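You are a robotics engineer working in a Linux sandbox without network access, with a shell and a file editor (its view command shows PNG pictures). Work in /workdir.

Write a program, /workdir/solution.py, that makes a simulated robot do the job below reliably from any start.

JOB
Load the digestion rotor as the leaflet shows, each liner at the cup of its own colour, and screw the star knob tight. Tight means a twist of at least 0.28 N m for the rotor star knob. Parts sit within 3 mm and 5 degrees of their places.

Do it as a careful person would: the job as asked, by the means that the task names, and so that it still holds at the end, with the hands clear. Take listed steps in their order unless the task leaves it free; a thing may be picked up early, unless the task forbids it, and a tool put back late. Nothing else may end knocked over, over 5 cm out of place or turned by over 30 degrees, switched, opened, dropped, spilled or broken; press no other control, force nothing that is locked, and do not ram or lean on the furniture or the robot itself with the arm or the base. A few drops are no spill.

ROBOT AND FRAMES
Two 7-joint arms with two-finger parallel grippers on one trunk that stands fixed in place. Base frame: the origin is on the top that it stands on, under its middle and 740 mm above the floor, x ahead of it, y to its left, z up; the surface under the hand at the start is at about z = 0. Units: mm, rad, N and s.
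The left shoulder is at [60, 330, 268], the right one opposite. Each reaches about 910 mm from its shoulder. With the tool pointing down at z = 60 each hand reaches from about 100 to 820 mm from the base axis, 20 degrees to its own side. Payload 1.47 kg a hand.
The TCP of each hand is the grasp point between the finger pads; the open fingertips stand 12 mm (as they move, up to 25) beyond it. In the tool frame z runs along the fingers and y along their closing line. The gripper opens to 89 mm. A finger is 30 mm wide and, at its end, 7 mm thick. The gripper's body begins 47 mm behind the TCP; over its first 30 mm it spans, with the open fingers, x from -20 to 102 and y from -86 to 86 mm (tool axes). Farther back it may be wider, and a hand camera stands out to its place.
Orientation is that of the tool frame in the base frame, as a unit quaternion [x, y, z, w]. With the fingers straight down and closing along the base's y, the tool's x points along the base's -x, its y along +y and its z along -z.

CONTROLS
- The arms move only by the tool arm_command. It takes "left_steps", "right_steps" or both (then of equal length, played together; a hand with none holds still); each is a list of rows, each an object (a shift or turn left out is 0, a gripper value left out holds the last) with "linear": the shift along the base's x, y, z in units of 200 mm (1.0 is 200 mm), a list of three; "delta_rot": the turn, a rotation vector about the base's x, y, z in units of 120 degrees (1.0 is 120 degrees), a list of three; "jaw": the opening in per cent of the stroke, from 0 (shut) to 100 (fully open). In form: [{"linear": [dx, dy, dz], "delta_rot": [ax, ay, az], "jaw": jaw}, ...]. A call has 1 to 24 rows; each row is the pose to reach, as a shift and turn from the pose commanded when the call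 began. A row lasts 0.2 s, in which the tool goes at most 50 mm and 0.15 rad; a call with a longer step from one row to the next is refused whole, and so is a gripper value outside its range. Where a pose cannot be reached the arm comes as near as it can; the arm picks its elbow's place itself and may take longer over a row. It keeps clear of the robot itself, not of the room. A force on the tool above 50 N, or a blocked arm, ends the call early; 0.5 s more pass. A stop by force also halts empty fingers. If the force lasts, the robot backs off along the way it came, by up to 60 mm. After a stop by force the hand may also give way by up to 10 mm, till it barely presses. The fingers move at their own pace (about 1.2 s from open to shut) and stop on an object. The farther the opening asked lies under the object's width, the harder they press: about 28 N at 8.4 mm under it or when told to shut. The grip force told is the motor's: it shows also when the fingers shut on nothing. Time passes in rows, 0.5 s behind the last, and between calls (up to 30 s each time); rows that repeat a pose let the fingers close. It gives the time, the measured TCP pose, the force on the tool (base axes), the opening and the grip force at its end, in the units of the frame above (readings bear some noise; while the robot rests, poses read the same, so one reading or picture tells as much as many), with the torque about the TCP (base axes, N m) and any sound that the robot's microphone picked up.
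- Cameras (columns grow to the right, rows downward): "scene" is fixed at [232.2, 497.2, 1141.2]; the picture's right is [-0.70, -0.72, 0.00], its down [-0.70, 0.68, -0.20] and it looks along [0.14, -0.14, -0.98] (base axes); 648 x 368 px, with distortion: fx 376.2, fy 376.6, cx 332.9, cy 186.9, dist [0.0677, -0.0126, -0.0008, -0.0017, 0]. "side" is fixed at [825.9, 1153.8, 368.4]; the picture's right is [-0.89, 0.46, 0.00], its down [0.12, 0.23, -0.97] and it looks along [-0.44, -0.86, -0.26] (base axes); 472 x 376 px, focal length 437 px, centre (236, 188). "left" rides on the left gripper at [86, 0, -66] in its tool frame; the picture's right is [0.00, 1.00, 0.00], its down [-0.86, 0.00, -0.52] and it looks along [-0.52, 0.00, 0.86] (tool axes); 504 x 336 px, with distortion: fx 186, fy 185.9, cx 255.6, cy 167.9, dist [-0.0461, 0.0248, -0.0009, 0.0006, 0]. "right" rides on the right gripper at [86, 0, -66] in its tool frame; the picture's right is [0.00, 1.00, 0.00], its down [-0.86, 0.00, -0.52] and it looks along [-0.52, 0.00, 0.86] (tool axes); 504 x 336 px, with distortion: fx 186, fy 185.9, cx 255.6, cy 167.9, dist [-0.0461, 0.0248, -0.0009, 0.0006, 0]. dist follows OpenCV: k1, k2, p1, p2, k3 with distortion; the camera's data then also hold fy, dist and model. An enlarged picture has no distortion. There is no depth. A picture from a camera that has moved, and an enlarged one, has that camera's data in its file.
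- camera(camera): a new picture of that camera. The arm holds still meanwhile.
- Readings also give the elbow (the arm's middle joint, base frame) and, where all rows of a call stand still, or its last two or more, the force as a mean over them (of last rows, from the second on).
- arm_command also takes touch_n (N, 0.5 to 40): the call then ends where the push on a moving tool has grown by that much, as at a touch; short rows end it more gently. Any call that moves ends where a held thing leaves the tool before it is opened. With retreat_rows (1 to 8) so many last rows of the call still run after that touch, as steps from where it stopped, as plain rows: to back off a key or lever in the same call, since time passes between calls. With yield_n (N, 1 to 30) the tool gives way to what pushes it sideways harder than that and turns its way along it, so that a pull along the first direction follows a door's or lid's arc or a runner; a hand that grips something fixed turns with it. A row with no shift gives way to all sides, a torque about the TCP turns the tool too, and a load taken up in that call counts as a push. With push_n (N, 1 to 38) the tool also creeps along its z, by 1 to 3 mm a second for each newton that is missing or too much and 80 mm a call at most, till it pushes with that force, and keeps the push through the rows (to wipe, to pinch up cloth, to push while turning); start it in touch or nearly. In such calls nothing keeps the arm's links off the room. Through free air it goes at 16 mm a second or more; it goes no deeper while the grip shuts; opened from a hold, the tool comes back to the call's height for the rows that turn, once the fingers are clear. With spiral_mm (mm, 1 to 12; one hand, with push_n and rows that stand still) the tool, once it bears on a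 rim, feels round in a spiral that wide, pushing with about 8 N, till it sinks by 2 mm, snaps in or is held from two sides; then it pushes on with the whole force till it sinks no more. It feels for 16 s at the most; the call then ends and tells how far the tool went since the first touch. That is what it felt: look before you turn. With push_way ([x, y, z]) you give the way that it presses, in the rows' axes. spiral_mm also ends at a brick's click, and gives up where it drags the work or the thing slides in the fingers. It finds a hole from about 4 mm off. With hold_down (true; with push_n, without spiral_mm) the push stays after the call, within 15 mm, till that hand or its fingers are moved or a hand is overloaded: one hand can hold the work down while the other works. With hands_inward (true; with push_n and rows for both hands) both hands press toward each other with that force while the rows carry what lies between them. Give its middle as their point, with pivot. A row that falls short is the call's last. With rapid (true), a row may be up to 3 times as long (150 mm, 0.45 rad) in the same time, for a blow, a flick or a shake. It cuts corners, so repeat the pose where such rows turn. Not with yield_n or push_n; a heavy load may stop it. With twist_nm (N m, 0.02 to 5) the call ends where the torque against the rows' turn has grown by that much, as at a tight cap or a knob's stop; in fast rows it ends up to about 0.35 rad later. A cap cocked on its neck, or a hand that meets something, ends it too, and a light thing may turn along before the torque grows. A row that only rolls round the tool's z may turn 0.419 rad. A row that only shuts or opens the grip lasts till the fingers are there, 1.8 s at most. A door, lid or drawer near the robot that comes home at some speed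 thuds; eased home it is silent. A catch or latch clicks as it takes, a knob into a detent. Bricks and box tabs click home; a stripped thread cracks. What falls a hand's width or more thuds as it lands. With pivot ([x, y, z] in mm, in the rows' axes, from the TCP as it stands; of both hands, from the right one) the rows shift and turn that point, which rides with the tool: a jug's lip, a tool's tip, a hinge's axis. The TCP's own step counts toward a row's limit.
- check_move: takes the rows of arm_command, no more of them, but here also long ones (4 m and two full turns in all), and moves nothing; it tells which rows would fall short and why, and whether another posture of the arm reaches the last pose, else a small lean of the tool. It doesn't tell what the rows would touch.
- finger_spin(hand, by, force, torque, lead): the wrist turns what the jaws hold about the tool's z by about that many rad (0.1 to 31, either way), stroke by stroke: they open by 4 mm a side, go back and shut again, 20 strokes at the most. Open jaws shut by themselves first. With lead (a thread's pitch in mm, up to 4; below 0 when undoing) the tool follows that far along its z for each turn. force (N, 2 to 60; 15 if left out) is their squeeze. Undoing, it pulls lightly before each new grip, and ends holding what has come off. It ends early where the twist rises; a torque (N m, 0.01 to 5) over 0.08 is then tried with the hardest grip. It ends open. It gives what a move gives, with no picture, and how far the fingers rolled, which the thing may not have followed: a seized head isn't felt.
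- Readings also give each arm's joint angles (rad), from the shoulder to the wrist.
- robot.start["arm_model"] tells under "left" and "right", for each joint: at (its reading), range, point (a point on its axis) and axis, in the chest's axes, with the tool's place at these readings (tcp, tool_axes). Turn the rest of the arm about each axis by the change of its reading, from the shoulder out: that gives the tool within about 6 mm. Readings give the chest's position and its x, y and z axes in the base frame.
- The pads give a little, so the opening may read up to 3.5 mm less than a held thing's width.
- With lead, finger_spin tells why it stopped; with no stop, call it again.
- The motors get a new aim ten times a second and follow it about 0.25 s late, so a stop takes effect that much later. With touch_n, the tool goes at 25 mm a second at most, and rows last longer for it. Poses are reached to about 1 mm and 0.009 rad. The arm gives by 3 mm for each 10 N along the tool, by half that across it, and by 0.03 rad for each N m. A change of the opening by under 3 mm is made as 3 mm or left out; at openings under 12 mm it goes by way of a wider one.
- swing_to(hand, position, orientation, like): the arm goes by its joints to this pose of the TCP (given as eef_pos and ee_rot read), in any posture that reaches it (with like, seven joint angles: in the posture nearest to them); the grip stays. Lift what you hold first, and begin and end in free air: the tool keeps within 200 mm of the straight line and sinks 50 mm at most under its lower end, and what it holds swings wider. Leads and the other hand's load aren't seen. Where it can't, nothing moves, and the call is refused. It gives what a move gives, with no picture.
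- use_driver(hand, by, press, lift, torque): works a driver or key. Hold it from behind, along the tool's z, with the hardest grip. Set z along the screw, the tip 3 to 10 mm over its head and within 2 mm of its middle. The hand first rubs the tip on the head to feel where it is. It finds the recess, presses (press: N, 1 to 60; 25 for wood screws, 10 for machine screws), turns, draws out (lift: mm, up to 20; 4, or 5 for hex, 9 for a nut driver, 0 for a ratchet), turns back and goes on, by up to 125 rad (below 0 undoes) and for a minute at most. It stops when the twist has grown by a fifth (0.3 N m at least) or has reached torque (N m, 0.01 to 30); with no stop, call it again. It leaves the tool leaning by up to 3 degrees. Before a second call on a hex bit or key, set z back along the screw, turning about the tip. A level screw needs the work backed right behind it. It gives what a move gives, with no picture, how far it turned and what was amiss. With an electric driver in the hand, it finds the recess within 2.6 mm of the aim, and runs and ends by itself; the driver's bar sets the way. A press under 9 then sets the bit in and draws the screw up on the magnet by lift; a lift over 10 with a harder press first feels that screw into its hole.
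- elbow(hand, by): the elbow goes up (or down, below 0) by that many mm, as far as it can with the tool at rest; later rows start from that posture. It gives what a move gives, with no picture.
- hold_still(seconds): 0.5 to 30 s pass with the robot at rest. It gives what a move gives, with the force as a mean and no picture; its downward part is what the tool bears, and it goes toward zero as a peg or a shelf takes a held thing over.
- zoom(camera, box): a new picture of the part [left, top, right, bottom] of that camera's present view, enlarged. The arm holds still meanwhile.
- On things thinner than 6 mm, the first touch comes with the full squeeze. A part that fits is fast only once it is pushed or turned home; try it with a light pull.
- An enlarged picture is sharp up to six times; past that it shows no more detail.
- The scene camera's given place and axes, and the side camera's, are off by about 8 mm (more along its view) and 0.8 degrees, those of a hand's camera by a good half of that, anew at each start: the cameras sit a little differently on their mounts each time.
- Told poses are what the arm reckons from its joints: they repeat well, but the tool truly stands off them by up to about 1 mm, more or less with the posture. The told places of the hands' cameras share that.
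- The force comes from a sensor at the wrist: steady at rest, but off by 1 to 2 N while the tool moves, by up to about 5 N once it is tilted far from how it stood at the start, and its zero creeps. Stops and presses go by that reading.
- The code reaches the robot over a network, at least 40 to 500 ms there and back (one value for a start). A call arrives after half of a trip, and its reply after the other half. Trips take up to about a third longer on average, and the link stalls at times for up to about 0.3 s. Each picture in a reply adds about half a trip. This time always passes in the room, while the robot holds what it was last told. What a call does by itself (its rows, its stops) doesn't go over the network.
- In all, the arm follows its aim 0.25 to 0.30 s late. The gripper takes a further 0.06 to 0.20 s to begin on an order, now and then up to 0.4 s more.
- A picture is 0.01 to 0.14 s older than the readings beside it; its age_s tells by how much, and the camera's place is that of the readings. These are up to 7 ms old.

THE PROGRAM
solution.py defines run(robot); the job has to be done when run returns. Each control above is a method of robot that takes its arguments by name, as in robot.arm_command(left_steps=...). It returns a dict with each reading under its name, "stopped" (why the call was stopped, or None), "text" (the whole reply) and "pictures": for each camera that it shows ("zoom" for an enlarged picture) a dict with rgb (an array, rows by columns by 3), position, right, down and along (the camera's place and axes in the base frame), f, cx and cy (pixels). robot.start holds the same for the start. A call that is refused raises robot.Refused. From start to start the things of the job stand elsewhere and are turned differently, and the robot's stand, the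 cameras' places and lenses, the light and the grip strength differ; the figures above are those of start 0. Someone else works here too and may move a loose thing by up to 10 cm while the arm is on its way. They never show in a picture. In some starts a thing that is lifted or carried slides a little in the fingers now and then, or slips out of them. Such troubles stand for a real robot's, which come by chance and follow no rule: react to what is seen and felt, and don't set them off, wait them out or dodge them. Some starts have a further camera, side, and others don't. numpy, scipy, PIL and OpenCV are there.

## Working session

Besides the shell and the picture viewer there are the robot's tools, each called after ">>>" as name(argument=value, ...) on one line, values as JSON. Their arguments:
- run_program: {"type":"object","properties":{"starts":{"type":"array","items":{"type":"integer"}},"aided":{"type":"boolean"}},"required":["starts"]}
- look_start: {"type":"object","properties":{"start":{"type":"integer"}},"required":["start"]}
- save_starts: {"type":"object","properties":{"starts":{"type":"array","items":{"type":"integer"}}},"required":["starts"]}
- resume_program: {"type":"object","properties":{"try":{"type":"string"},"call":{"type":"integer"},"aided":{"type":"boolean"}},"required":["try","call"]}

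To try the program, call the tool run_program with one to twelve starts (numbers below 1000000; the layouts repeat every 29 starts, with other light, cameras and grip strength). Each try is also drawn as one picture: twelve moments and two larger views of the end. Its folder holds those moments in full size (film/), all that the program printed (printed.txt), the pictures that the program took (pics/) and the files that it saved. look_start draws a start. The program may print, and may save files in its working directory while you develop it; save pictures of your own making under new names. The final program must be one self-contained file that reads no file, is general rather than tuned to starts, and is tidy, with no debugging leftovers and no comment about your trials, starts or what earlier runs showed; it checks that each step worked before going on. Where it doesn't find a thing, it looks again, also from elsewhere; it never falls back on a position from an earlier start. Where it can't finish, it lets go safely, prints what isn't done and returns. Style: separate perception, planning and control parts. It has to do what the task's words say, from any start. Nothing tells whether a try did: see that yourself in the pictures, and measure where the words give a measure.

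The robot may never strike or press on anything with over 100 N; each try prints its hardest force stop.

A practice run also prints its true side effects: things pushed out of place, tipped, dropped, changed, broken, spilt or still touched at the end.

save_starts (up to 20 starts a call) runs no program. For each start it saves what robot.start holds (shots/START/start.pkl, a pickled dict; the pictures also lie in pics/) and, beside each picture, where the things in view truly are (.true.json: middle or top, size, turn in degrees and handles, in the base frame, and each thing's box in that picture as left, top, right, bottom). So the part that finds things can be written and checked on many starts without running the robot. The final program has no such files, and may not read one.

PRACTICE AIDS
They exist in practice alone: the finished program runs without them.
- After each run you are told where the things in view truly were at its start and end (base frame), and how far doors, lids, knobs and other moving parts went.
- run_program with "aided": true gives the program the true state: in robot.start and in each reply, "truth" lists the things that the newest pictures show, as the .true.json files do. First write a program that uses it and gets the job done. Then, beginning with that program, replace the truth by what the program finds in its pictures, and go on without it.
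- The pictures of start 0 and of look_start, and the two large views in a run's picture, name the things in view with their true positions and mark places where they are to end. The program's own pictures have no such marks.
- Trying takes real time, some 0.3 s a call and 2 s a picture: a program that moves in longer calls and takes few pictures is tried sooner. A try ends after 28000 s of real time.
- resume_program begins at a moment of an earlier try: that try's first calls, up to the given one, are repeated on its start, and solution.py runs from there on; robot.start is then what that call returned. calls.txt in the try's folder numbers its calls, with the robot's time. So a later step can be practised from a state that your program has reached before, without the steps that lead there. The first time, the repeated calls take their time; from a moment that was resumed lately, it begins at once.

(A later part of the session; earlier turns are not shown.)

```bash
cd /workdir && ls && wc -l src/* && cat src/a_head.py src/g_control.py
```

```text
__pycache__
build.py
built.py
chk.py
d0.npy
dev_drop.py
dev_exp.py
dev_lean.py
dev_log.py
dev_resume.py
dev_resume319.py
dev_resume337.py
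dev_stop.py
dev_wary.py
dev_x.py
devlib.py
droplib.py
e1.py
e2.py
e3.py
e4.py
ed.py
exp_arg.txt
explore_lib.py
final_candidate.py
final_v1.py
final_v2.py
final_v3.py
final_v4.py
fitdev.py
kin_test.py
leanlib.py
lg.sh
lint.py
m1.py
m2.py
m3.py
m4.py
m5.py
m6.py
m7.py
m8.py
main.py
meas.py
mk_resume.py
mk_resume2.py
o2
o4.txt
o7.txt
p1.py
p2.py
p3.py
p4.py
p5.py
p6.py
p7.py
pics
plot_layouts.py
runs
sheet.py
shots
show.sh
simb.py
slides.py
slips.sh
sol_dev.py
solution.py
src
src_bak1
src_bak10
src_bak11
src_bak12
src_bak13
src_bak14
src_bak15
src_bak16
src_bak17
src_bak2
src_bak3
src_bak4
src_bak5
src_bak6
src_bak7
src_bak8
src_bak9
start0
t_152.py
t_152b.py
t_153.py
t_284.py
t_284b.py
t_319.py
t_319b.py
t_319c.py
t_337.py
t_337b.py
t_350.py
t_350b.py
t_350c.py
t_350d.py
t_6.py
t_cal.py
t_clear.py
t_col.py
t_conf.py
t_cover.py
t_cross.py
t_cup.py
t_dbg.py
t_det.py
t_dev.py
t_elbow.py
t_end.py
t_expo.py
t_fall.py
t_fall2.py
t_far.py
t_geo.py
t_h2.py
t_h3.py
t_held.py
t_hue.py
t_knob.py
t_knob2.py
t_knob3.py
t_lean.py
t_lean2.py
t_lid.py
t_lid2.py
t_lid3.py
t_lid4.py
t_mast.py
t_near.py
t_open.py
t_park.py
t_plan.py
t_reach.py
t_reach2.py
t_reach3.py
t_reach4.py
t_reg.py
t_right.py
t_room.py
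t_rot.py
t_self.py
t_seq.py
t_six.py
t_swing.py
t_swing2.py
t_thru.py
truth.py
view
   253 src/a_head.py
   211 src/b_perception.py
   543 src/c_outline.py
   444 src/e_planning.py
   281 src/g_control.py
   974 src/i_job.py
  2706 total
"""Load the digestion rotor: sleeves, liners, lids, clamping cross, then the star knob.

The file has five parts: the things and their sizes, perception, planning, control, and the job.
Lengths are in mm, angles in rad, forces in N; places are in the robot's base frame.
"""
import itertools
from collections import Counter
from contextlib import contextmanager, suppress
from copy import copy
from dataclasses import dataclass, replace
from functools import lru_cache

import cv2
import numpy as np
from scipy.optimize import linear_sum_assignment, minimize
from scipy.spatial.transform import Rotation

# ======================================================================================
# The things and their sizes
# ======================================================================================

UP = np.array([0.0, 0.0, 1.0])
HUES = {"red": 2.0, "yellow": 46.0, "green": 140.0, "blue": 220.0}

PLATE_RADIUS, PLATE_TOP = 90.3, 12.0
PLATE_FLOOR = 14.0   # of the underside of a part that stands on the plate
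CUP_CIRCLE, CUP_OUTER, CUP_INNER, CUP_TOP = 56.15, 26.6, 22.2, 35.9
POST_RADIUS, POST_TOP = 14.0, 121.5
SPINDLE_RADIUS, SPINDLE_TIP, SPINDLE_TOP = 5.0, 4.1, 167.2
THREAD_LENGTH, THREAD_PITCH = 8.8, 1.5
LEAFLET_WIDTH, LEAFLET_LENGTH, LEAFLET_LEAN = 420.0, 300.0, np.radians(30)
WALL_BEHIND_LEAFLET, WALL_LEFT_OF_LEAFLET = 200.0, 1080.0   # the bench stands in a corner


def turn(angle):
    """The rotation matrix of a turn about the vertical."""
    c, s = np.cos(angle), np.sin(angle)
    return np.array([[c, -s, 0.0], [s, c, 0.0], [0.0, 0.0, 1.0]])


def spin(vector):
    """The rotation matrix of a rotation vector."""
    return Rotation.from_rotvec(vector).as_matrix()


def unit(vector):
    return vector / np.linalg.norm(vector, axis=-1, keepdims=True)


def turn_between(a, b):
    """The smallest rotation that takes one unit vector to another."""
    axis = np.cross(a, b)
    if np.linalg.norm(axis) < 1e-9:
        axis = np.cross(a, np.roll(a, 1) + 0.1) * 1e-9
    return spin(unit(axis) * np.arctan2(np.linalg.norm(axis), np.dot(a, b)))


def heading(vector):
    return np.arctan2(vector[..., 1], vector[..., 0])


def toward(angle):
    """Level unit vectors with these headings."""
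    return np.stack([np.cos(angle), np.sin(angle), np.zeros_like(angle)], axis=-1)


def wrap(angle, period=2 * np.pi):
    return (angle + period / 2) % period - period / 2


def level_distance(a, b):
    return np.linalg.norm((np.asarray(a) - b)[..., :2], axis=-1)


@dataclass(frozen=True, eq=False)
class Pose:
    """A place and an orientation. A thing's own origin is the middle of its underside."""
    p: np.ndarray
    R: np.ndarray

    @staticmethod
    def standing(x, y, z=0.0, yaw=0.0):
        return Pose(np.array([x, y, z], float), turn(yaw))

    def __matmul__(self, other):
        return Pose(self.p + self.R @ other.p, self.R @ other.R)

    def inverse(self):
        return Pose(-self.R.T @ self.p, self.R.T)

    def place(self, points):
        return np.asarray(points) @ self.R.T + self.p

    def shifted(self, shift):
        return Pose(self.p + shift, self.R)

    def raised(self, height):
        return self.shifted(height * UP)

    def is_near(self, other, distance, angle):
        return np.linalg.norm(self.p - other.p) < distance and np.trace(self.R.T @ other.R) > 1 + 2 * np.cos(angle)

    @property
    def yaw(self):
        return heading(self.R[:, 0])

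    @property
    def tilt(self):
        return np.arccos(np.clip(self.R[2, 2], -1, 1))


def stacked(poses):
    """The places and the orientations of poses, as two arrays."""
    return np.array([pose.p for pose in poses]), np.array([pose.R for pose in poses])


@dataclass(frozen=True, eq=False)
class Kind:
    """What all things of one kind share."""
    name: str
    solids: tuple        # upright cylinders: x, y, radius, bottom, top
    period: float = 0.0  # the turn after which it looks the same; 0 for a round thing

    @property
    def height(self):
        return max(solid[4] for solid in self.solids)

    @property
    def long(self):
        """Whether it is a tube, which topples more easily than it rights itself."""
        return self.height > 2 * self.radius

    @property
    def small(self):
        """Whether it fits between the open fingers whichever way it lies."""
        return max(self.height, 2 * self.radius) < 50

    @property
    def radius(self):
        return max(np.hypot(solid[0], solid[1]) + solid[2] for solid in self.solids)


def ring_of(count, distance, radius, bottom, top):
    """Equal cylinders spaced evenly round the middle."""
    return tuple((x, y, radius, bottom, top) for x, y, _ in distance * toward(np.arange(count) * 2 * np.pi / count))


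SLEEVE = Kind("sleeve", ((0, 0, 20.0, 0, 84.0),))
LINER = Kind("liner", ((0, 0, 16.0, 0, 104.0),))
LID = Kind("lid", ((0, 0, 12.5, 0, 8.0), (0, 0, 18.0, 8.0, 13.0), (0, 0, 9.0, 13.0, 28.0)))
CROSS = Kind("cross", ((0, 0, 24.0, 0, 30.0),) + ring_of(4, CUP_CIRCLE, 19.0, 0, 10) + ring_of(4, 31.0, 11.0, 0, 10),
             period=np.pi / 2)
KNOB = Kind("knob", ((0, 0, 10.0, 0, 8.0), (0, 0, 18.5, 8.0, 21.0)) + ring_of(5, 13.4, 8.5, 8.0, 21.0),
            period=2 * np.pi / 5)
PLATE_AND_POST = Kind("plate and post", ((0, 0, PLATE_RADIUS, 0, PLATE_TOP), (0, 0, POST_RADIUS, 0, POST_TOP),
                                         (0, 0, SPINDLE_RADIUS, 0, SPINDLE_TOP)))
ROTOR = Kind("rotor", PLATE_AND_POST.solids + ring_of(4, CUP_CIRCLE, CUP_OUTER, 0, CUP_TOP), period=np.pi / 2)
KIT = {SLEEVE: 4, LINER: 4, LID: 4, CROSS: 1, KNOB: 1}


@dataclass(eq=False)
class Thing:
    kind: Kind
    pose: Pose
    colour: str = None
    score: float = 0.0

    @property
    def top(self):
        return self.pose.place(self.kind.height * UP)

    @property
    def middle(self):
        return self.pose.place(self.kind.height / 2 * UP)

    @property
    def lowest(self):
        """The height of its lowest point."""
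        return min(self.pose.place([x, y, z])[2] - radius * np.sin(self.pose.tilt)
                   for x, y, radius, *ends in self.kind.solids for z in ends)

    @property
    def upright(self):
        return self.pose.tilt < 0.06

    @property
    def stands(self):
        """Whether it stands upright on the table."""
        return self.upright and abs(self.pose.p[2]) < 3.0

    @property
    def toppled(self):
        return self.pose.tilt > 0.6

    @property
    def ball(self):
        """The middle and radius of a ball round the thing."""
        bottom = min(solid[3] for solid in self.kind.solids)
        half = (self.kind.height - bottom) / 2
        return self.pose.place((bottom + half) * UP), np.hypot(half, self.kind.radius)

    def shifted(self, shift):
        return replace(self, pose=self.pose.shifted(shift))

    def turned(self, rotation, pivot=None):
        """The thing turned about a pivot, or else about its middle."""
        pivot = self.middle if pivot is None else pivot
        return replace(self, pose=Pose(pivot + rotation @ (self.pose.p - pivot), rotation @ self.pose.R))

    def tipped(self, tilt):
        """The thing tipped on or back about its middle, to this tilt."""
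        return self.turned(spin((tilt - self.pose.tilt) * toward(heading(self.pose.R[:, 2]) + np.pi / 2)))

    def facing(self, direction):
        """A sleeve is the same at both ends: this takes the end toward a direction as its top."""
        if self.kind is SLEEVE and self.pose.R[:, 2] @ direction < 0:
            return self.turned(spin(np.pi * self.pose.R[:, 1]))
        return self


def best_scoring(things):
    return max(things, key=lambda thing: thing.score)


def arc(radius, z, count, centre=(0.0, 0.0), middle=0.0, span=2 * np.pi):
    """Points and tangents along a level arc."""
    angles = middle + ((np.arange(count) + 0.5) / count - 0.5) * span
    return radius * toward(angles) + [centre[0], centre[1], z], toward(angles + np.pi / 2)


def thing_skin(thing, scale=1.0):
    """Points on a thing's solids, or on a larger copy of it."""
    points = np.vstack([arc(radius, z, 12, (x, y))[0] for x, y, radius, bottom, top in thing.kind.solids
                        for z in np.linspace(bottom, top, int((top - bottom) / 25) + 2)])
    return thing.middle + scale * (thing.pose.place(points) - thing.middle)


def distance_to(thing, points):
    """The distance of points from a thing; below 0 inside it."""
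    local = (points - thing.pose.p) @ thing.pose.R
    distance = np.full(points.shape[:-1], np.inf)
    for x, y, radius, bottom, top in thing.kind.solids:
        aside = np.hypot(local[..., 0] - x, local[..., 1] - y) - radius
        above = np.maximum(bottom - local[..., 2], local[..., 2] - top)
        outside = np.hypot(np.maximum(aside, 0), np.maximum(above, 0))
        distance = np.minimum(distance, outside + np.minimum(np.maximum(aside, above), 0))
    return distance


def carried(frame, things):
    """Things with poses in some frame, now in the frame that this one is given in."""
    return [replace(thing, pose=frame @ thing.pose) for thing in things]



# ======================================================================================
# Control
# ======================================================================================

class Trouble(Exception):
    """A step went otherwise than planned; after a new look it may be tried again."""


class NoWay(Trouble):
    """No free way to a tool pose was found."""

    def __init__(self, goal):
        super().__init__("there is no free way")
        self.goal = goal


def straight(start, goal, step=40.0):
    """Tool poses a row apart along a straight line."""
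    shift, rotation = goal.p - start.p, Rotation.from_matrix(goal.R @ start.R.T).as_rotvec()
    count = int(np.ceil(max(np.linalg.norm(shift) / step, np.linalg.norm(rotation) / 0.12, 1)))
    return [Pose(start.p + shift * i / count, spin(rotation * i / count) @ start.R) for i in range(1, count + 1)]


def pieces(legs, most):
    """Legs of tool poses, cut into even pieces of at most so many poses."""
    return [[leg[i] for i in indices] for leg in legs
            for indices in np.array_split(np.arange(len(leg)), -(-len(leg) // most))]


class Hand:
    """One arm with its gripper and camera."""
    ROWS_IN_A_CALL = 22

    def __init__(self, robot, side):
        self.robot, self.side, self.reading = robot, side, robot.start
        chest = Pose(np.array(self.reading["chest position"]), np.array(self.reading["chest axes"]).T)
        self.arm = Linkage(self.reading["arm_model"][side], chest)
        self.mount = np.zeros(6)
        self.lens = Picture(self.reading["pictures"][side], self.mount)
        self.camera_in_tool = self.tool.inverse() @ self.lens.told
        self.calibrated = False
        self.wary = False  # after bumping into something, it moves slowly and stops at a touch
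        self.balked = []   # tool poses that the arm turned out not to reach
        self.held = None   # the part in the fingers, with its pose in the tool frame
        self.width = 0.0   # of what the fingers last closed on

    # ---- Readings

    def read(self, name):
        return np.asarray(self.reading[f"{self.side}_{name}"], float)

    @property
    def tool(self):
        return Pose(self.read("eef_pos"), Rotation.from_quat(self.read("ee_rot")).as_matrix())

    @property
    def gap(self):
        return float(self.read("finger_gap"))

    @property
    def load(self):
        """The held part, in the base frame."""
        return replace(self.held, pose=self.tool @ self.held.pose)

    def shape(self, spare=Linkage.KEEP_OUT):
        return self.arm.shape(self.tool, self.read("elbow"), spare)

    def skin(self):
        """Points on the hand and on what it holds, which may slide down a little, in the tool frame."""
        skin = hand_skin(round(self.gap))
        if self.held is None:
            return skin
        return np.vstack([skin, thing_skin(self.held), thing_skin(self.held) + [0, 0, 15]])

    @property
    def grips(self):
        """Whether the fingers press on something as wide as what they were to close on."""
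        return -5.0 < self.gap - self.width < 3.0 and self.read("finger_force") > 5

    # ---- Pictures

    def picture(self):
        return Picture(self.robot.camera(camera=self.side)["pictures"][self.side], self.mount)

    def close_up(self, points):
        """An enlarged picture that holds these points."""
        view = copy(self.lens)
        view.told = self.tool @ self.camera_in_tool
        pixels = np.clip(view.project(points), 0, view.size)
        size = view.size * np.clip(((np.ptp(pixels, axis=0) + 8) / view.size).max(), 1 / 6, 1)
        corner = np.clip((pixels.min(0) + pixels.max(0) - size) / 2, 0, view.size - size)
        box = [int(round(edge)) for edge in (*corner, *(corner + size))]
        return Picture(self.robot.zoom(camera=self.side, box=box)["pictures"]["zoom"], self.mount)

    # ---- Moves

    def rows(self, tools):
        now = self.tool
        return [{"linear": ((tool.p - now.p) / 200).tolist(),
                 "delta_rot": (Rotation.from_matrix(tool.R @ now.R.T).as_rotvec() / np.radians(120)).tolist()}
                for tool in tools]

    def call(self, method, **arguments):
        """One order to the robot; returns why it was stopped, or None."""
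        try:
            self.reading = getattr(self.robot, method)(**arguments)
        except self.robot.Refused as refusal:
            raise Trouble(f"the robot refused a move: {refusal}")
        return self.reading["stopped"]

    def command(self, rows, **options):
        return self.call("arm_command", **{f"{self.side}_steps": rows}, **options)

    def play(self, tools, **options):
        """Goes through tool poses, a row each; returns why it was stopped, or None."""
        for piece in pieces([tools], self.ROWS_IN_A_CALL):
            stopped = self.command(self.rows(piece), **options)
            if stopped:
                return stopped
            if not self.tool.is_near(piece[-1], 9.0, 0.1):
                log("short", self.reading["text"][:400])
                raise Trouble("the hand fell short of its goal")
        return None

    def check_way(self, goal):
        """Makes sure that the arm can go straight to a pose."""
        reply = self.robot.check_move(**{f"{self.side}_steps": self.rows(straight(self.tool, goal, 25.0))})
        if "fall short" in reply["text"]:
            log("check", reply["text"][:400])
            self.balked.append(goal)
            raise Trouble("the arm can't reach the pose")

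    def check_arrival(self, goal, stopped):
        if stopped:
            self.wary |= "force" in stopped or "blocked" in stopped
            raise Trouble(f"a move was stopped: {stopped}")
        if not self.tool.is_near(goal, 4.0, 0.055):
            raise Trouble("the hand fell short of its goal")

    def follow(self, legs):
        """Goes along legs of tool poses, coming to rest at each corner."""
        tools = [tool for leg in legs for tool in leg + leg[-1:]]
        if tools:
            self.check_arrival(tools[-1], self.play(tools + tools[-1:], **({"touch_n": 15.0} if self.wary else {})))

    def move(self, goal, step=40.0):
        self.follow([straight(self.tool, goal, step)])

    def swing(self, legs):
        """Goes along legs of tool poses by the joints, a few rows at a time."""
        for *_, tool in pieces(legs, 7):
            stopped = self.call("swing_to", hand=self.side, position=tool.p.tolist(),
                                orientation=Rotation.from_matrix(tool.R).as_quat().tolist(),
                                like=self.arm.rough_joints(tool, self.read("joint angles")).tolist())
            log("swung", self.side, self.read("joint angles"), self.tool.p - tool.p)
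            self.check_arrival(tool, stopped)

    def raise_elbow(self, leeway):
        """Puts the elbow back up if it has drifted by more than the leeway."""
        tool = self.tool
        if np.linalg.norm(self.arm.posture(tool.p, tool.R)[0][1] - self.read("elbow")) > leeway:
            self.call("elbow", hand=self.side, by=200)
            log("elbow raised", leeway, np.linalg.norm(self.arm.posture(tool.p, tool.R)[0][1] - self.read("elbow")), self.read("joint angles"))

    def travel(self, goal, room):
        """Goes to a pose by a way that keeps clear of the room, with the elbow up.

        Rows give half of any turn about the column to the upper arm's own joint. That lets the elbow drift aside
        and, wound far, flips the shoulder over. So wide turns and cramped ways go by the joints.
        """
        start, joints = self.tool, self.read("joint angles")
        legs = plan_way(self.arm, room, start, goal, self.skin(), -self.arm.sense * joints[6])
        if legs is None:
            raise NoWay(goal)
        turned = self.arm.sense * (polar(self.arm, goal)[0] - polar(self.arm, start)[0])
        wide, flipped = abs(joints[2] + turned / 2) > 0.95, abs(joints[2]) > 2.0
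        cramped = self.arm.is_cramped(room, [start, *itertools.chain(*legs)])
        if (wide or cramped) and not flipped:
            self.raise_elbow(45.0)
            self.swing(legs)
        else:
            self.follow(legs)
            self.raise_elbow(70.0)
        log("arrived", self.side, self.read("joint angles"), "cramped" if cramped else "")

    def feel_down(self, goal, edges=(), touch=4.0):
        """Goes straight down to a pose, slowly past the given tool heights; returns whether it touched."""
        heights, z = [], self.tool.p[2]
        while z > goal.p[2]:
            room_below = min([z - edge - 3.0 for edge in edges if z > edge - 2.5], default=20.0)
            z = max(z - np.clip(room_below, 1.2, 20.0), goal.p[2])
            heights.append(z)
        return bool(heights) and self.play([goal.raised(z - goal.p[2]) for z in heights], touch_n=touch) is not None

    def twist(self, angle, step=0.25, sink=0.0, axis=None, **options):
        """Turns the hand about an upright axis while it goes down by `sink`; returns why it was stopped, or None."""
        arm = np.zeros(3) if axis is None else self.tool.p - axis
        rows = [{"linear": ((turn(turned) @ arm - arm - sink * turned / angle * UP) / 200).tolist(),
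                 "delta_rot": [0.0, 0.0, turned / np.radians(120)]}
                for turned in np.linspace(0, angle, int(np.ceil(abs(angle) / step)) + 1)[1:].tolist()]
        return self.command(rows, **options) if rows else None

    def set_gap(self, gap):
        self.command([{"jaw": float(np.clip(100 * gap / FULL_GAP, 0, 100))}])

    def close_on(self, width, least=None):
        """Closes the fingers on a thing of this width or, if it may turn between them, of at least `least`."""
        self.set_gap((least or width) - 10)
        self.width = float(np.clip(self.gap + 1.0, least or width, width))
        log("gripped", self.gap, self.read("finger_force"), self.read("contact_force"))
        if not self.grips:
            raise Trouble("the fingers did not close on the part")

    def release(self):
        self.set_gap(self.width + RELEASE_SPARE)
        self.held = None


class Wrench:
    """A hand round the knob, which turns it clockwise in strokes between two limits (in knob steps from `tool`)."""

    def __init__(self, hand, tool, back, on):
        self.hand = hand
        self.tool = Pose(tool.p, turn(back * KNOB_STEP) @ tool.R)   # where the first stroke begins
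        self.stroke = (back - on) * KNOB_STEP
        self.used = 0.0    # of the present stroke
        self.sunk = 0.0    # mm of thread since the start
        self.zero = None   # the torque and force read with open fingers

    def sense(self):
        """The twist on the knob, and the force that presses it down."""
        return np.array([self.hand.read("moment")[2], self.hand.read("contact_force")[2]]) - self.zero

    def take_hold(self, needed):
        """Grips the knob with that much of the stroke still to come, going back for it if need be."""
        hand = self.hand
        if self.zero is not None and self.stroke - self.used >= needed:
            return
        hand.set_gap(GRIPS[KNOB].width + PICK_SPARE)
        back = KNOB_STEP * np.floor(self.used / KNOB_STEP + 0.1)
        if hand.twist(back, step=0.4):
            raise Trouble("the hand was stopped on its way back")
        self.used -= back
        hand.move(Pose(self.tool.p - self.sunk * UP, turn(hand.tool.yaw) @ DOWN))
        self.zero = hand.read("moment")[2], hand.read("contact_force")[2]
        hand.close_on(GRIPS[KNOB].width)

    def turn_on(self, angle, press=0.0, **options):
        """Turns the knob on, following its thread and going `press` deeper; returns why it was stopped, or None."""
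        start = self.hand.tool.yaw
        stopped = self.hand.twist(-angle, sink=angle * THREAD_PITCH / (2 * np.pi) + press, **options)
        turned = (start - self.hand.tool.yaw + 0.3) % (2 * np.pi) - 0.3
        self.used += turned
        self.sunk += turned * THREAD_PITCH / (2 * np.pi)
        if angle > 0.02: log("  turned", angle, turned, self.sunk, self.hand.tool.p - self.tool.p + self.sunk * UP, self.hand.gap, self.hand.read("contact_force"), self.hand.read("moment"), self.sense())
        return stopped

    def run(self, slowly):
        """Turns the knob on while it goes lightly; returns whether it met resistance."""
        self.take_hold(0.3)
        step = 0.11 if slowly else 0.25
        return self.turn_on(min(self.stroke - self.used, 22 * step), step=step, twist_nm=0.1) is not None

    def tighten(self, wanted):
        """Turns on in small steps until the twist is what is wanted; returns the greatest twist.

        A single reading chatters while the pads are loaded, so the twist is the mean of the last few.
        The hand bears down a little, since only the rotor's grip on the table holds against the twist.
        """
        self.take_hold(0.9)
        readings, best, pressed = [], 0.0, 0.0
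        while best < wanted and len(readings) < (45 if best > 0.15 else 30):
            press = np.clip(0.1 * (2.0 - self.sense()[1]), 0.0, min(0.5, 4.0 - pressed))
            self.turn_on(0.016, press)
            pressed += press
            readings.append(self.sense()[0])
            best = max(best, sum(readings[-7:]) / 7)
        log("  tight", best, len(readings), pressed, self.sense(), np.array(readings[-14:]))
        return best
```

```bash
cd /workdir && cat src/i_job.py
```

```text
# ======================================================================================
# The job
# ======================================================================================

class Unfinished(Exception):
    """The job can't be carried on."""


class RotorInDoubt(Trouble):
    """The rotor, or what is on it, is not as it was thought to be."""


class GripInDoubt(Trouble):
    """The held part may not sit in the fingers as it was thought to."""


class TableInDoubt(Trouble):
    """The hand has met something where nothing was thought to be."""


SETBACKS = Trouble, ValueError, cv2.error   # a fit that breaks down is tried again, too
SEAT_HEIGHTS = {SLEEVE: PLATE_FLOOR, LINER: PLATE_FLOOR, LID: 110.0, CROSS: 123.0, KNOB: 153.0}   # of the undersides
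AIMED_TWIST, LEAST_TWIST = 0.45, 0.36   # N m, both with a margin over the 0.28 that is asked
SUPPORTS = {LINER: SLEEVE, LID: LINER}
GOOD_PLAN = 6.0   # the worth from which no better plan is looked for
HANDY = -10.0     # the worth from which a grip on a fallen part is likely to stand it up
ON_ITS_SIDE = 1.3   # the tilt beyond which a part that is let go stays lying
SURE = 0.6   # the outline score from which a thing counts as seen


@dataclass(frozen=True)
class Seat:
    """Where a part belongs: at one of the four cups, or on the spindle."""
    kind: Kind
    cup: int = None
    colour: str = None

    def __str__(self):
        return self.kind.name + (f" at the {self.colour} cup" if self.colour else "")

    @property
    def pose(self):
        """In the rotor's frame."""
        middle = np.zeros(3) if self.cup is None else CUP_CIRCLE * toward(self.cup * np.pi / 2)
        return Pose.standing(*middle[:2], SEAT_HEIGHTS[self.kind])

    @property
    def rim(self):
        """The height at which the part's underside meets what it goes into or over."""
        if self.kind in SUPPORTS:
            return SEAT_HEIGHTS[SUPPORTS[self.kind]] + SUPPORTS[self.kind].height
        return CUP_TOP if self.kind is SLEEVE else SPINDLE_TOP

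    @property
    def brink(self):
        """The height of the part's underside at which it is lined up, with the rim in view below it."""
        return self.rim + (55 if self.kind is CROSS else 35)

    @property
    def hover(self):
        """The height at which the part's underside is carried over the rotor."""
        return max(OVER_ROTOR, self.brink)

    def let_go(self, hold):
        """How far over its seat a part is let go: fingers can't follow a liner all the way into its sleeve."""
        if self.kind is not LINER:
            return 0.0
        lowest = hold.inverse().place(hand_skin(GRIPS[LINER].width))[:, 2].min()
        return max(self.rim + 3.0 - self.pose.p[2] - lowest, 0.0)

    def holds(self, part):
        """Whether a part, with its pose in the rotor's frame, sits well within the tolerances."""
        off = part.middle - self.pose.place(part.kind.height / 2 * UP)
        askew = abs(wrap(part.pose.yaw, np.pi / 2)) if part.kind is CROSS else 0.0
        return level_distance(off, 0) < 2.7 and abs(off[2]) < 2.4 and max(part.pose.tilt, askew) < 0.06

    def bears(self, part):
        """Whether a part, with its pose in the rotor's frame, is on this seat, well or not."""
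        off = part.pose.p - self.pose.p
        return part.pose.tilt < 0.1 and level_distance(off, 0) < 5 and -5 < off[2] < 13

    def takes(self, part):
        return part.kind is self.kind and (part.kind is not LINER or part.colour == self.colour)


@dataclass
class Plan:
    """How a part is to be taken."""
    worth: float
    hand: Hand
    part: Thing
    tool: Pose
    width: float    # of the part where it is gripped
    spare: float = PICK_SPARE
    direct: bool = False   # whether this grip can also seat it


class Bench:
    """What is known of the table, and the looking that keeps it up to date."""

    def __init__(self, robot):
        self.robot = robot
        self.hands = [Hand(robot, side) for side in ("left", "right")]
        self.hand, self.idle = self.hands
        self.rotor = self.leaflet = self.colours = None
        self.doubt = 35.0
        self.loose = []     # parts on the table
        self.lost = []      # parts that are no longer where they were last seen
        self.loaded = {}    # seat: part, with its pose in the rotor's frame
        self.table = []     # spots where parts have stood

    # ---- What is known

    def assembly(self):
        return dict(zip(self.loaded, carried(self.rotor.pose, self.loaded.values())))

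    def things(self):
        return [self.rotor, *self.assembly().values(), *self.loose]

    def room(self, other_arm=None):
        """What is in the way of the working arm, or of the idle one if the other arm's shape is given."""
        other_arm = self.idle.shape() if other_arm is None else other_arm
        return Room(self.things() + self.lost + MAST + other_arm, self.leaflet, self.doubt)

    def room_for(self, hand):
        """What will be in a hand's way once it is the working one."""
        return self.room() if hand is self.hand else self.room(self.hand.arm.shape(self.berths(self.hand)[0]))

    def berths(self, hand, *spots):
        """Poses to park a hand in, away from where the other arm reaches out to these spots and to the rotor."""
        other = next(other for other in self.hands if other is not hand)
        work = np.vstack([np.linspace(other.arm.shoulder, spot, 8) for spot in (*spots, self.rotor.pose.p)])
        return parking_poses(hand.arm, self.room([]), work)

    def screens(self, but=None):
        """What may hide a thing from the working hand's camera."""
        hand = self.hand
        near = [fingers(hand.tool, hand.gap)] + ([hand.load] if hand.held else [])
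        return [thing for thing in self.things() + MAST + hand.shape(0.0)[:2] + near
                if but is None or thing.kind is not but.kind or np.linalg.norm(thing.pose.p - but.pose.p) > 12]

    def free_spots(self, arm, room):
        """Spots of the table to leave a part at, those with much room round them and easy to reach first."""
        spots = np.array([(a + b) / 2 for a, b in itertools.combinations_with_replacement(self.table, 2)]) * [1, 1, 0]
        worth = np.minimum(room.distance(spots + 10 * UP), 90) - 0.03 * level_distance(spots, self.rotor.pose.p)
        worth -= 0.2 * np.maximum(np.abs(level_distance(spots, arm.shoulder) - 430) - 110, 0)
        chosen = []
        for spot in spots[np.argsort(-worth)]:
            if len(chosen) < 15 and all(level_distance(spot, other) > 50 for other in chosen):
                chosen.append(spot)
        return chosen

    def missing(self):
        """The kinds of which fewer parts are known than the kit has."""
        known = [*self.loose, *self.loaded.values(), *([self.hand.held] if self.hand.held else [])]
        return [kind for kind, count in KIT.items() if sum(part.kind is kind for part in known) < count]

    # ---- The first survey

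    def survey(self):
        self.find_rotor_and_leaflet()
        self.hands.sort(key=lambda hand: level_distance(hand.arm.shoulder, self.rotor.pose.p))
        self.take_over(self.hands[0])
        pictures = []
        for picture in self.tour(self.rotor.pose.p, 350.0):
            pictures.append(picture)
            self.look_for_standing(picture)
        leaflet, evidence = refine_leaflet(pictures, self.leaflet)
        if evidence > 0.4:
            self.leaflet, self.doubt = leaflet, 6.0
        self.search()

    def find_rotor_and_leaflet(self):
        pictures = [Picture(self.robot.start["pictures"][name]) for name in ("scene", "left", "right")]
        for roll in (0.0, 1.6, -1.6, None):
            self.leaflet, evidence = find_leaflet(pictures[-6:])
            centre = self.leaflet.place([0, -150, 0]) if evidence > 0.35 else np.array([350.0, 0, 0])
            pose, self.colours, score = max((find_rotor(picture, centre, 450) for picture in pictures[-3:]),
                                            key=lambda found: found[2])
            if evidence > 0.35 and score > 0.5:
                self.rotor = Thing(ROTOR, pose)
                return
            if roll is not None:
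                for hand in self.hands:
                    start = polar(hand.arm, hand.tool)
                    with suppress(Trouble):
                        hand.follow([polar_leg(hand.arm, start, np.array([start[0], 300, 500, roll, 0, 0, 0]))])
                pictures += [Picture(self.robot.camera(camera="scene")["pictures"]["scene"])]
                pictures += [hand.picture() for hand in self.hands]
        raise Unfinished("the rotor and its leaflet were not found")

    def take_over(self, hand):
        """Makes a hand the working one, with the other arm parked."""
        self.hand, self.idle = sorted(self.hands, key=lambda other: other is not hand)
        self.park(self.idle, self.room(hand.shape()))
        if not hand.calibrated:
            self.calibrate()

    def park(self, hand, room, *spots):
        for goal in self.berths(hand, *spots)[:12]:
            with suppress(Trouble):
                hand.travel(goal, room)
                return

    def make_way(self, spot):
        """Parks the idle arm anew, away from a spot that the working one is to reach."""
        self.park(self.hand, self.room())
        self.park(self.idle, self.room(self.hand.shape()), spot)

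    def visit(self, spot, height):
        """Takes the hand over a spot with its camera on four sides in turn, yielding at each."""
        rolls = np.array([-2.2, -0.75, 0.75, 2.2]) * (-1 if self.hand.arm.roll(self.hand.tool) > 0 else 1)
        for roll in rolls:
            goal = viewing_pose(self.hand.arm, self.room(), spot, height, roll, self.hand.skin())
            if goal is not None:
                with suppress(Trouble):
                    self.hand.travel(goal, self.room())
                    yield

    def tour(self, spot, height):
        return (self.hand.picture() for _ in self.visit(spot, height))

    def calibrate(self):
        """Finds how the hand's camera sits on its mount, and with that the rotor's true place."""
        for height in (265.0, 310.0, 240.0, 285.0):
            self.hand.mount[:] = 0
            sightings = []
            for _ in self.visit(self.rotor.pose.p, height):
                picture = self.hand.close_up(self.rotor.pose.place(arc(115 if sightings else 140, 12, 16)[0]))
                rotor = self.sight_rotor(picture, 27.0)
                if rotor is not None:
                    sightings.append((picture, rotor))
                    self.rotor = Thing(ROTOR, Pose.standing(*rotor.pose.p[:2], yaw=rotor.pose.yaw))
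            if len(sightings) >= 3:
                rotor, misfit = fit_mount(sightings, self.rotor, self.loaded.values())
                log("calibration", self.hand.side, self.hand.mount[:3] * 1e3, self.hand.mount[3:], misfit, [t.score for _, t in sightings])
                if misfit < 0.45:
                    self.rotor, self.hand.calibrated = rotor, True
                    return
        raise Unfinished("the rotor could not be measured")

    def sight_rotor(self, picture, depth):
        """The rotor as it appears in a picture, from a camera whose distance is in doubt by `depth`; or None."""
        riders = self.loaded.values()
        if riders:
            rotor, colours = find_loaded_rotor(picture, self.rotor, riders, self.colours), self.colours
        else:
            pose, colours, _ = find_rotor(picture, self.rotor.pose.p, 130)
            quarter = colours.index(self.colours[0])
            rotor = Thing(ROTOR, pose @ Pose.standing(0, 0, yaw=quarter * np.pi / 2))
            colours = colours[quarter:] + colours[:quarter]
        rotor = settle_at_any_depth(picture, rotor, carried(rotor.pose, riders), 4.5, depth)
        rotor = fit_pose(picture, rotor, carried(rotor.pose, riders), HELD if depth else STANDING)
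        log("sight rotor", rotor.score, rotor.pose.p, rotor.pose.yaw)
        if rotor.score < 0.4:
            return None
        self.colours = colours
        return rotor

    def check_rotor(self):
        """Looks at the rotor from above until it is seen; returns whether it has moved."""
        before = self.rotor.pose
        for _ in self.visit(before.p, 330.0):
            rotor = self.sight_rotor(self.hand.close_up(before.place(arc(200, 12, 16)[0])), 0.0)
            if rotor is not None:
                self.rotor = Thing(ROTOR, Pose.standing(*rotor.pose.p[:2], yaw=rotor.pose.yaw))
                return level_distance(rotor.pose.p, before.p) > 4 or abs(wrap(rotor.pose.yaw - before.yaw)) > 0.05
        raise Unfinished("the rotor is no longer to be seen")

    # ---- Keeping track of the loose parts

    def bare_room(self):
        """What stands on the table and stays there when an arm moves."""
        return replace(self.room(), things=self.things() + MAST + [hand.shape(0.0)[0] for hand in self.hands])

    def admit(self, picture, part):
        """Counts a part in if a close-up bears it out and it is none of those already known."""
        if part.kind is LINER:
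            part.colour = band_colour(picture, part, self.screens())
        known = [*self.loose, *self.assembly().values()]
        named = part.kind is not LINER or part.colour not in [other.colour for other in known] + [None]
        apart = all(np.linalg.norm(part.middle - other.middle) > 24 for other in known)
        solid = part.stands or part.kind is CROSS or see_through(picture, part, self.things()) < 0.85
        log("found", part.kind.name, part.middle, np.degrees(part.pose.tilt), part.score, part.colour, coloured_like(picture, part), apart, "" if part.stands else see_through(picture, part, self.things()))
        if part.score > SURE and named and apart and solid and coloured_like(picture, part):
            self.loose.append(part)
            self.lost = [other for other in self.lost if other.kind in self.missing()]
            return True
        return False

    def look_for_standing(self, picture):
        """Adds the missing parts that a wide picture hints at. A lost one may have landed on the rotor's plate."""
        room = self.bare_room().without(self.rotor) if self.lost else self.bare_room()
        hints = find_parts(picture, self.missing(), self.rotor.pose.p, 640, self.screens(), room.could_stand)
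        for hint in [hint for hint in hints if hint.score > 0.35][:20]:
            if hint.kind in self.missing() and room.in_front(hint.top, picture.pose.p):
                close = self.hand.close_up(thing_skin(hint, 1.15 if self.lost else 1.0))
                part = settle_standing(close, hint, self.screens(), self.rotor)
                if self.admit(close, part) and part.stands and not self.lost:
                    self.table.append(part.pose.p)

    def look_for_fallen(self, spot):
        """Adds the lost parts that lie round a spot, on the table or on other things."""
        room, screens = self.bare_room(), self.screens()
< truncated lines 307-686 >
...n the fingers")
            hand.check_way(tool)
            hand.move(tool.raised(30), 25.0)
            hand.feel_down(tool.raised(-tool.place(hand_skin(round(hand.gap)))[:, 2].min() - 5), [tool.p[2]])
        self.check_grip()
        part = hand.load
        log("  down", hand.tool.p - tool.p, hand.read("contact_force"), hand.read("joint angles"))
        hand.release()
        if part.upright and abs(part.lowest) < 6:
            bench.loose.append(replace(part, pose=Pose.standing(*part.pose.p[:2], yaw=part.pose.yaw)))
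        else:
            bench.lost.append(part)
            self.tried.append(tool)
        hand.move(tool.raised(OVER_PARTS), 30.0)
        bench.search(far=False)

    # ---- Seating a part

    def measure_held(self, picture, screens=()):
        hand = self.hand
        self.check_grip()
        shade = fingers(hand.tool, hand.gap - 4.0)   # right beside the pads, a part's edges are lost in their shade
        seen = find_held(picture, hand.load, hand.tool, [shade, *screens])
        change = hand.held.pose.inverse() @ hand.tool.inverse() @ seen.pose  # dev
        log("held", seen.score, "shift", change.p, "turn", Rotation.from_matrix(change.R).as_rotvec(degrees=True), "gap", hand.gap)
        debug_picture(picture, [seen], [shade, *screens], "held")
        if seen.score < (0.5 if seen.pose.is_near(hand.load.pose, 4.0, 0.1) else SURE):
            raise GripInDoubt("the part in the fingers could not be made out")
        hand.held = replace(hand.held, pose=hand.tool.inverse() @ seen.pose)

    def measure(self, picture, thing, slack):
        screens = self.bench.screens(thing)
        seen = fit_pose(picture, settle(picture, thing, screens, 4.5), screens, slack)
        log("measure", thing.kind.name, seen.score, "shift", seen.pose.p - thing.pose.p, "top", seen.top - thing.top, "tilt", np.degrees(seen.pose.tilt))
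        debug_picture(picture, [seen], screens, "measure")
        if seen.score < 0.35:
            raise RotorInDoubt(f"the {thing.kind.name} is not where it was")
        return seen

    def aim(self, seat, place, whole):
        """Measures the held part and its seat in one picture; returns the part's pose when seated."""
        bench, hand = self.bench, self.hand
        below = replace(seat, kind=SUPPORTS.get(seat.kind))
        support = bench.rotor if whole or below not in bench.loaded else bench.assembly()[below]
        picture = hand.close_up(np.vstack([thing_skin(hand.load), thing_skin(support)]))
        self.measure_held(picture)
        seen = self.measure(picture, support, STANDING if support is bench.rotor else LEANING)
        if support is bench.rotor:
            bench.rotor = replace(seen, pose=Pose.standing(*seen.pose.p, yaw=seen.pose.yaw))
            middle = bench.rotor.pose.place(seat.pose.p)
        else:
            middle = seen.top + (seat.pose.p[2] - seat.rim) * UP
            ideal = (bench.rotor.pose.place(seat.pose.p) - middle) * [1, 1, 0]
            middle += ideal * min(0.4 / np.linalg.norm(ideal), 1.0)
        yaw = place.yaw - (wrap(place.yaw - bench.rotor.pose.yaw, np.pi / 2) if seat.kind is CROSS else 0)
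        return Pose.standing(*middle, yaw=yaw)

    def insert(self, seat):
        """Takes the held part to its seat, lowers it by feel, and lets go."""
        bench, hand = self.bench, self.hand
        place = self.line_up(seat)
        over_seat = self.lower(seat, place)
        if seat.kind is KNOB:
            # The thread is started before the fingers open, so that the knob stays on.
            turnable = free_turns(hand.arm, bench.room(), hand.tool)[1] * KNOB_STEP
            hand.twist(max(turnable, -4.5), axis=place.p, push_n=5.0)
            log("  twisted", hand.load.pose.p - place.p, hand.read("contact_force"))
        pose = hand.load.pose.raised(0.0 if seat.kind is KNOB else -over_seat)
        bench.loaded[seat] = replace(hand.held, pose=bench.rotor.pose.inverse() @ pose)
        hand.release()
        hand.move(hand.tool.raised(max(70.0, OVER_ROTOR + 25 - hand.tool.p[2])), 20.0)

    def line_up(self, seat):
        """Brings the held part straight over its seat; returns the part's pose when seated."""
        hand = self.hand
        options = self.put_options(hand, seat, hand.held, hand.width)
        if not options:
            raise Trouble("this grip can't seat the part")
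        if seat.kind is KNOB:
            options.sort(key=lambda option: -min(hand.arm.roll(option[1]), 2.1) - min(option[0], 8))
        tool = options[0][1]
        self.tried.append(tool)
        log("put", seat, options[0][0], polar(hand.arm, tool))
        place = tool @ hand.held.pose
        hand.travel(tool.raised(seat.hover - place.p[2]), self.bench.room())
        place = self.aim(seat, place, whole=True)
        for _ in range(3):
            hand.move(place.raised(seat.brink - place.p[2]) @ hand.held.pose.inverse(), 25.0)
            place = self.aim(seat, place, whole=False)
            log("  off", hand.load.pose.p - place.p, np.degrees(hand.load.pose.tilt), hand.read("joint angles"))
            if level_distance(hand.load.pose.p, place.p) < 1.5 and hand.load.pose.tilt < 0.03:
                break
        return place

    def lower(self, seat, place):
        """Lowers the held part toward its pose when seated; returns how far over its seat it has stopped."""
        hand, above = self.hand, self.hand.tool.p[2]
        tool = place @ hand.held.pose.inverse()
        hand.check_way(tool.raised(seat.let_go(hand.held.pose)))
        rim = tool.p[2] + seat.rim - seat.pose.p[2]
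        hand.move(tool.raised(rim - tool.p[2] + 8), 15.0)
        edges = [rim, tool.p[2]] + {CROSS: [tool.p[2] + 15], KNOB: [rim - 5]}.get(seat.kind, [])
        free = THREAD_LENGTH if seat.kind is KNOB else seat.let_go(hand.held.pose)
        beyond = 0.0 if seat.kind is LINER and free > 2 else 5.0
        touched = False
        for touch in (4.0, 7.0, 10.0, 10.0):   # a part that only rubs on the way goes on
            touched |= hand.feel_down(tool.raised(free - beyond), edges, touch)
            self.check_grip()
            if hand.tool.p[2] < tool.p[2] + free + 1.5 or hand.read("contact_force")[2] > 6:
                break
        short = hand.tool.p[2] - tool.p[2] - free
        if short > 3.5:   # it may have slid down in the fingers, and be home already
            self.glance_at_held()
            short = hand.load.pose.p[2] - place.p[2] - free
        log("  down", touched, "short", short, hand.tool.p - tool.p, hand.read("contact_force"), hand.gap)
        if short <= 3.5 and (touched or free):
            return free + short
        hand.move(hand.tool.raised(above - hand.tool.p[2]), 10.0)
        if short > 3.5:
            raise GripInDoubt(f"the part stopped {short:.0f} mm short of its seat")
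        raise RotorInDoubt("the part did not meet its seat")

    def sight(self, seat):
        """Measures a loaded part from where the hand is or, failing that, from other sides."""
        bench, hand = self.bench, self.hand
        for _ in itertools.chain([None], bench.visit(bench.assembly()[seat].pose.p, 265.0)):
            part = bench.assembly()[seat]
            with suppress(Trouble):
                picture = hand.close_up(thing_skin(part))
                seen = self.measure_knob(picture, part) if seat.kind is KNOB else self.measure(picture, part, LEANING)
                log("  coloured", coloured_like(picture, seen))
                plain = SURE if seat.kind is KNOB else 0.75
                if seen.score > plain or seen.score > 0.5 and coloured_like(picture, seen):
                    bench.loaded[seat] = replace(seen, pose=bench.rotor.pose.inverse() @ seen.pose)
                    return seen
        return None

    def inspect(self, seat):
        """Checks that a part sits in its place, and takes it out again if not."""
        bench, hand = self.bench, self.hand
        part = self.sight(seat)
        if part is None:
            bench.lost.append(bench.assembly()[seat])
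            del bench.loaded[seat]
            raise Trouble("the part is not in its seat")
        log("  seated", seat, bench.loaded[seat].pose.p - seat.pose.p, np.degrees(part.pose.tilt))
        if seat.kind is KNOB or seat.holds(bench.loaded[seat]):
            return
        room = bench.room().cleared(part.pose.p, SLEEVE, LINER, part.kind)
        for lean in np.radians(LEANS):
            for _, tool in pick_poses(hand.arm, room, part, lean, GRIPS[part.kind].depths[-1])[:1]:
                rise = seat.hover - part.pose.p[2]
                hand.set_gap(GRIPS[part.kind].width + RELEASE_SPARE)
                hand.travel(tool.raised(rise), bench.room())
                self.grip(part, tool, GRIPS[part.kind].width)
                self.unstick()
                del bench.loaded[seat]
                hand.move(tool.raised(rise), 8.0)
                raise Trouble("the part sat off its place")
        raise Unfinished(f"the {seat} sits off its place")

    # ---- The knob

    def measure_knob(self, picture, knob):
        """The knob on the spindle, at any height of the thread and any turn."""
        screens = self.bench.screens(knob)
        guesses = [replace(knob, pose=Pose.standing(*knob.pose.p[:2], SEAT_HEIGHTS[KNOB] + height))
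                   for height in np.arange(0, THREAD_LENGTH + 1, 1.5)]
        seen = best_scoring(settle(picture, guess, screens, 4.5, any_yaw=True) for guess in guesses)
        seen = fit_pose(picture, seen, screens, UPRIGHT)
        log("knob off axis", seen.pose.p - self.bench.rotor.pose.p)
        log("measure knob", seen.score, seen.pose.p - knob.pose.p, seen.pose.p[2], seen.pose.yaw)
        debug_picture(picture, [seen], screens, "knob")
        if seen.score < 0.35:
            raise Trouble("the knob could not be made out")
        return seen

    def tighten(self):
        """Runs the knob down its thread, stroke by stroke, and tightens it; returns the twist."""
        bench, hand, seat = self.bench, self.hand, Seat(KNOB)
        knob = self.sight(seat)
        if knob is None:
            self.checked.discard(seat)
            raise Trouble("the knob is not to be seen on the spindle")
        room = bench.room().cleared(knob.pose.p, KNOB)
        grips = pick_poses(hand.arm, room, knob, 0.0, 13.0, rise=70.0)
        if not grips:
            raise Unfinished("the knob is out of the hand's reach")
        wrench = Wrench(hand, grips[0][1], *free_turns(hand.arm, room, grips[0][1]))
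        log("wrench", wrench.stroke, knob.pose.p[2])
        hand.set_gap(GRIPS[KNOB].width + PICK_SPARE)
        hand.travel(wrench.tool.raised(70), bench.room())
        hand.move(wrench.tool.raised(25), 25.0)
        if hand.feel_down(wrench.tool, touch=5.0):
            raise RotorInDoubt("the hand met something on the way down")
        twist, left = 0.0, knob.pose.p[2] - seat.pose.p[2]
        for _ in range(80):
            if wrench.run(slowly=left - wrench.sunk < 2.0):
                twist = wrench.tighten(AIMED_TWIST)
            if twist >= LEAST_TWIST or wrench.sunk > left + 4.0:
                break
        hand.set_gap(GRIPS[KNOB].width + PICK_SPARE)
        hand.move(hand.tool.raised(70), 20.0)
        if twist < LEAST_TWIST:
            raise Trouble("the knob did not come tight")
        if self.sight(seat) is None or abs(bench.loaded[seat].pose.p[2] - seat.pose.p[2]) > 2.4:
            raise Trouble("the knob is tight but not down on the cross")
        return twist

    # ---- After trouble

    def recover(self, seat, trouble):
        """Gets the hand back into free air, and the knowledge of the table up to date."""
        bench, hand = self.bench, self.hand
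        spot, dropped = hand.tool.p, hand.held and not hand.grips
        if dropped:
            part, hand.held = hand.load, None
            log("lost at", part.pose.p, hand.gap)
            if level_distance(part.pose.p, bench.rotor.pose.p) < 150:
                self.doubt_last_step()
            if seat and seat.takes(part) and level_distance(part.pose.p, bench.rotor.pose.place(seat.pose.p)) < 12:
                bench.loaded[seat] = replace(part, pose=seat.pose)
            else:
                bench.lost.append(replace(part, pose=Pose.standing(*part.pose.p[:2])))
        self.back_off()
        bench.review(hand.picture())
        if isinstance(trouble, NoWay):
            bench.make_way(trouble.goal.p)
        if isinstance(trouble, (RotorInDoubt, GripInDoubt)) and bench.check_rotor():
            self.doubt_last_step()
        if isinstance(trouble, TableInDoubt) or dropped and bench.lost:
            bench.look_round(spot, all_sides=True)
        if hand.held is None:
            bench.search(far=False)
        elif isinstance(trouble, GripInDoubt):
            self.set_aside()

    def doubt_last_step(self):
        """Has the parts that lie uppermost on the rotor inspected again."""
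        kinds = [seat.kind for seat in self.bench.loaded]
        self.checked = {seat for seat in self.checked if seat.kind is not kinds[-1]}

    def back_off(self):
        """Opens empty fingers, and lifts the hand over the parts on the table."""
        hand = self.hand
        if hand.held is None:
            hand.set_gap(max(hand.gap + 3, hand.width + RELEASE_SPARE))
        lowest = hand.tool.place(hand.skin())[:, 2].min()
        with suppress(Trouble):
            if lowest < OVER_PARTS:
                hand.move(hand.tool.raised(OVER_PARTS - lowest), 20.0)

    # ---- The end

    def outstanding(self):
        """The steps that are not done."""
        if self.bench.rotor is None:
            return ["everything"]
        return [str(seat) for seat in self.seats() if seat not in self.checked] + ["tightening the knob"]

    def stand_back(self):
        """Sets down what is still held, and takes the hand well clear of the things."""
        hand = self.hand
        for _ in range(3):
            if hand.held and hand.grips:
                with suppress(Unfinished, *SETBACKS):
                    self.back_off()
                    self.set_aside()
        with suppress(Trouble):
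            if hand.held and hand.grips:
                hand.feel_down(hand.tool.raised(-hand.load.lowest - 5))
                hand.release()
            hand.held = None
            self.back_off()
            hand.move(hand.tool.raised(max(OVER_ROTOR + 120 - hand.tool.p[2], 0)))
        if self.bench.rotor is not None:
            self.bench.park(hand, self.bench.room())


def run(robot):
    loader = Loader(Bench(robot))
    try:
        loader.bench.survey()
        log("parts", [(part.kind.name, part.colour, part.pose.p.round()[:2].tolist()) for part in loader.bench.loose], loader.bench.missing())
        loader.work()
        print(f"The rotor is loaded and the knob tightened to {loader.twist:.2f} N m.")
    except (Unfinished, *SETBACKS) as reason:
        print(f"Stopped because {reason}. Not done: {', '.join(loader.outstanding())}.")
    loader.stand_back()
```

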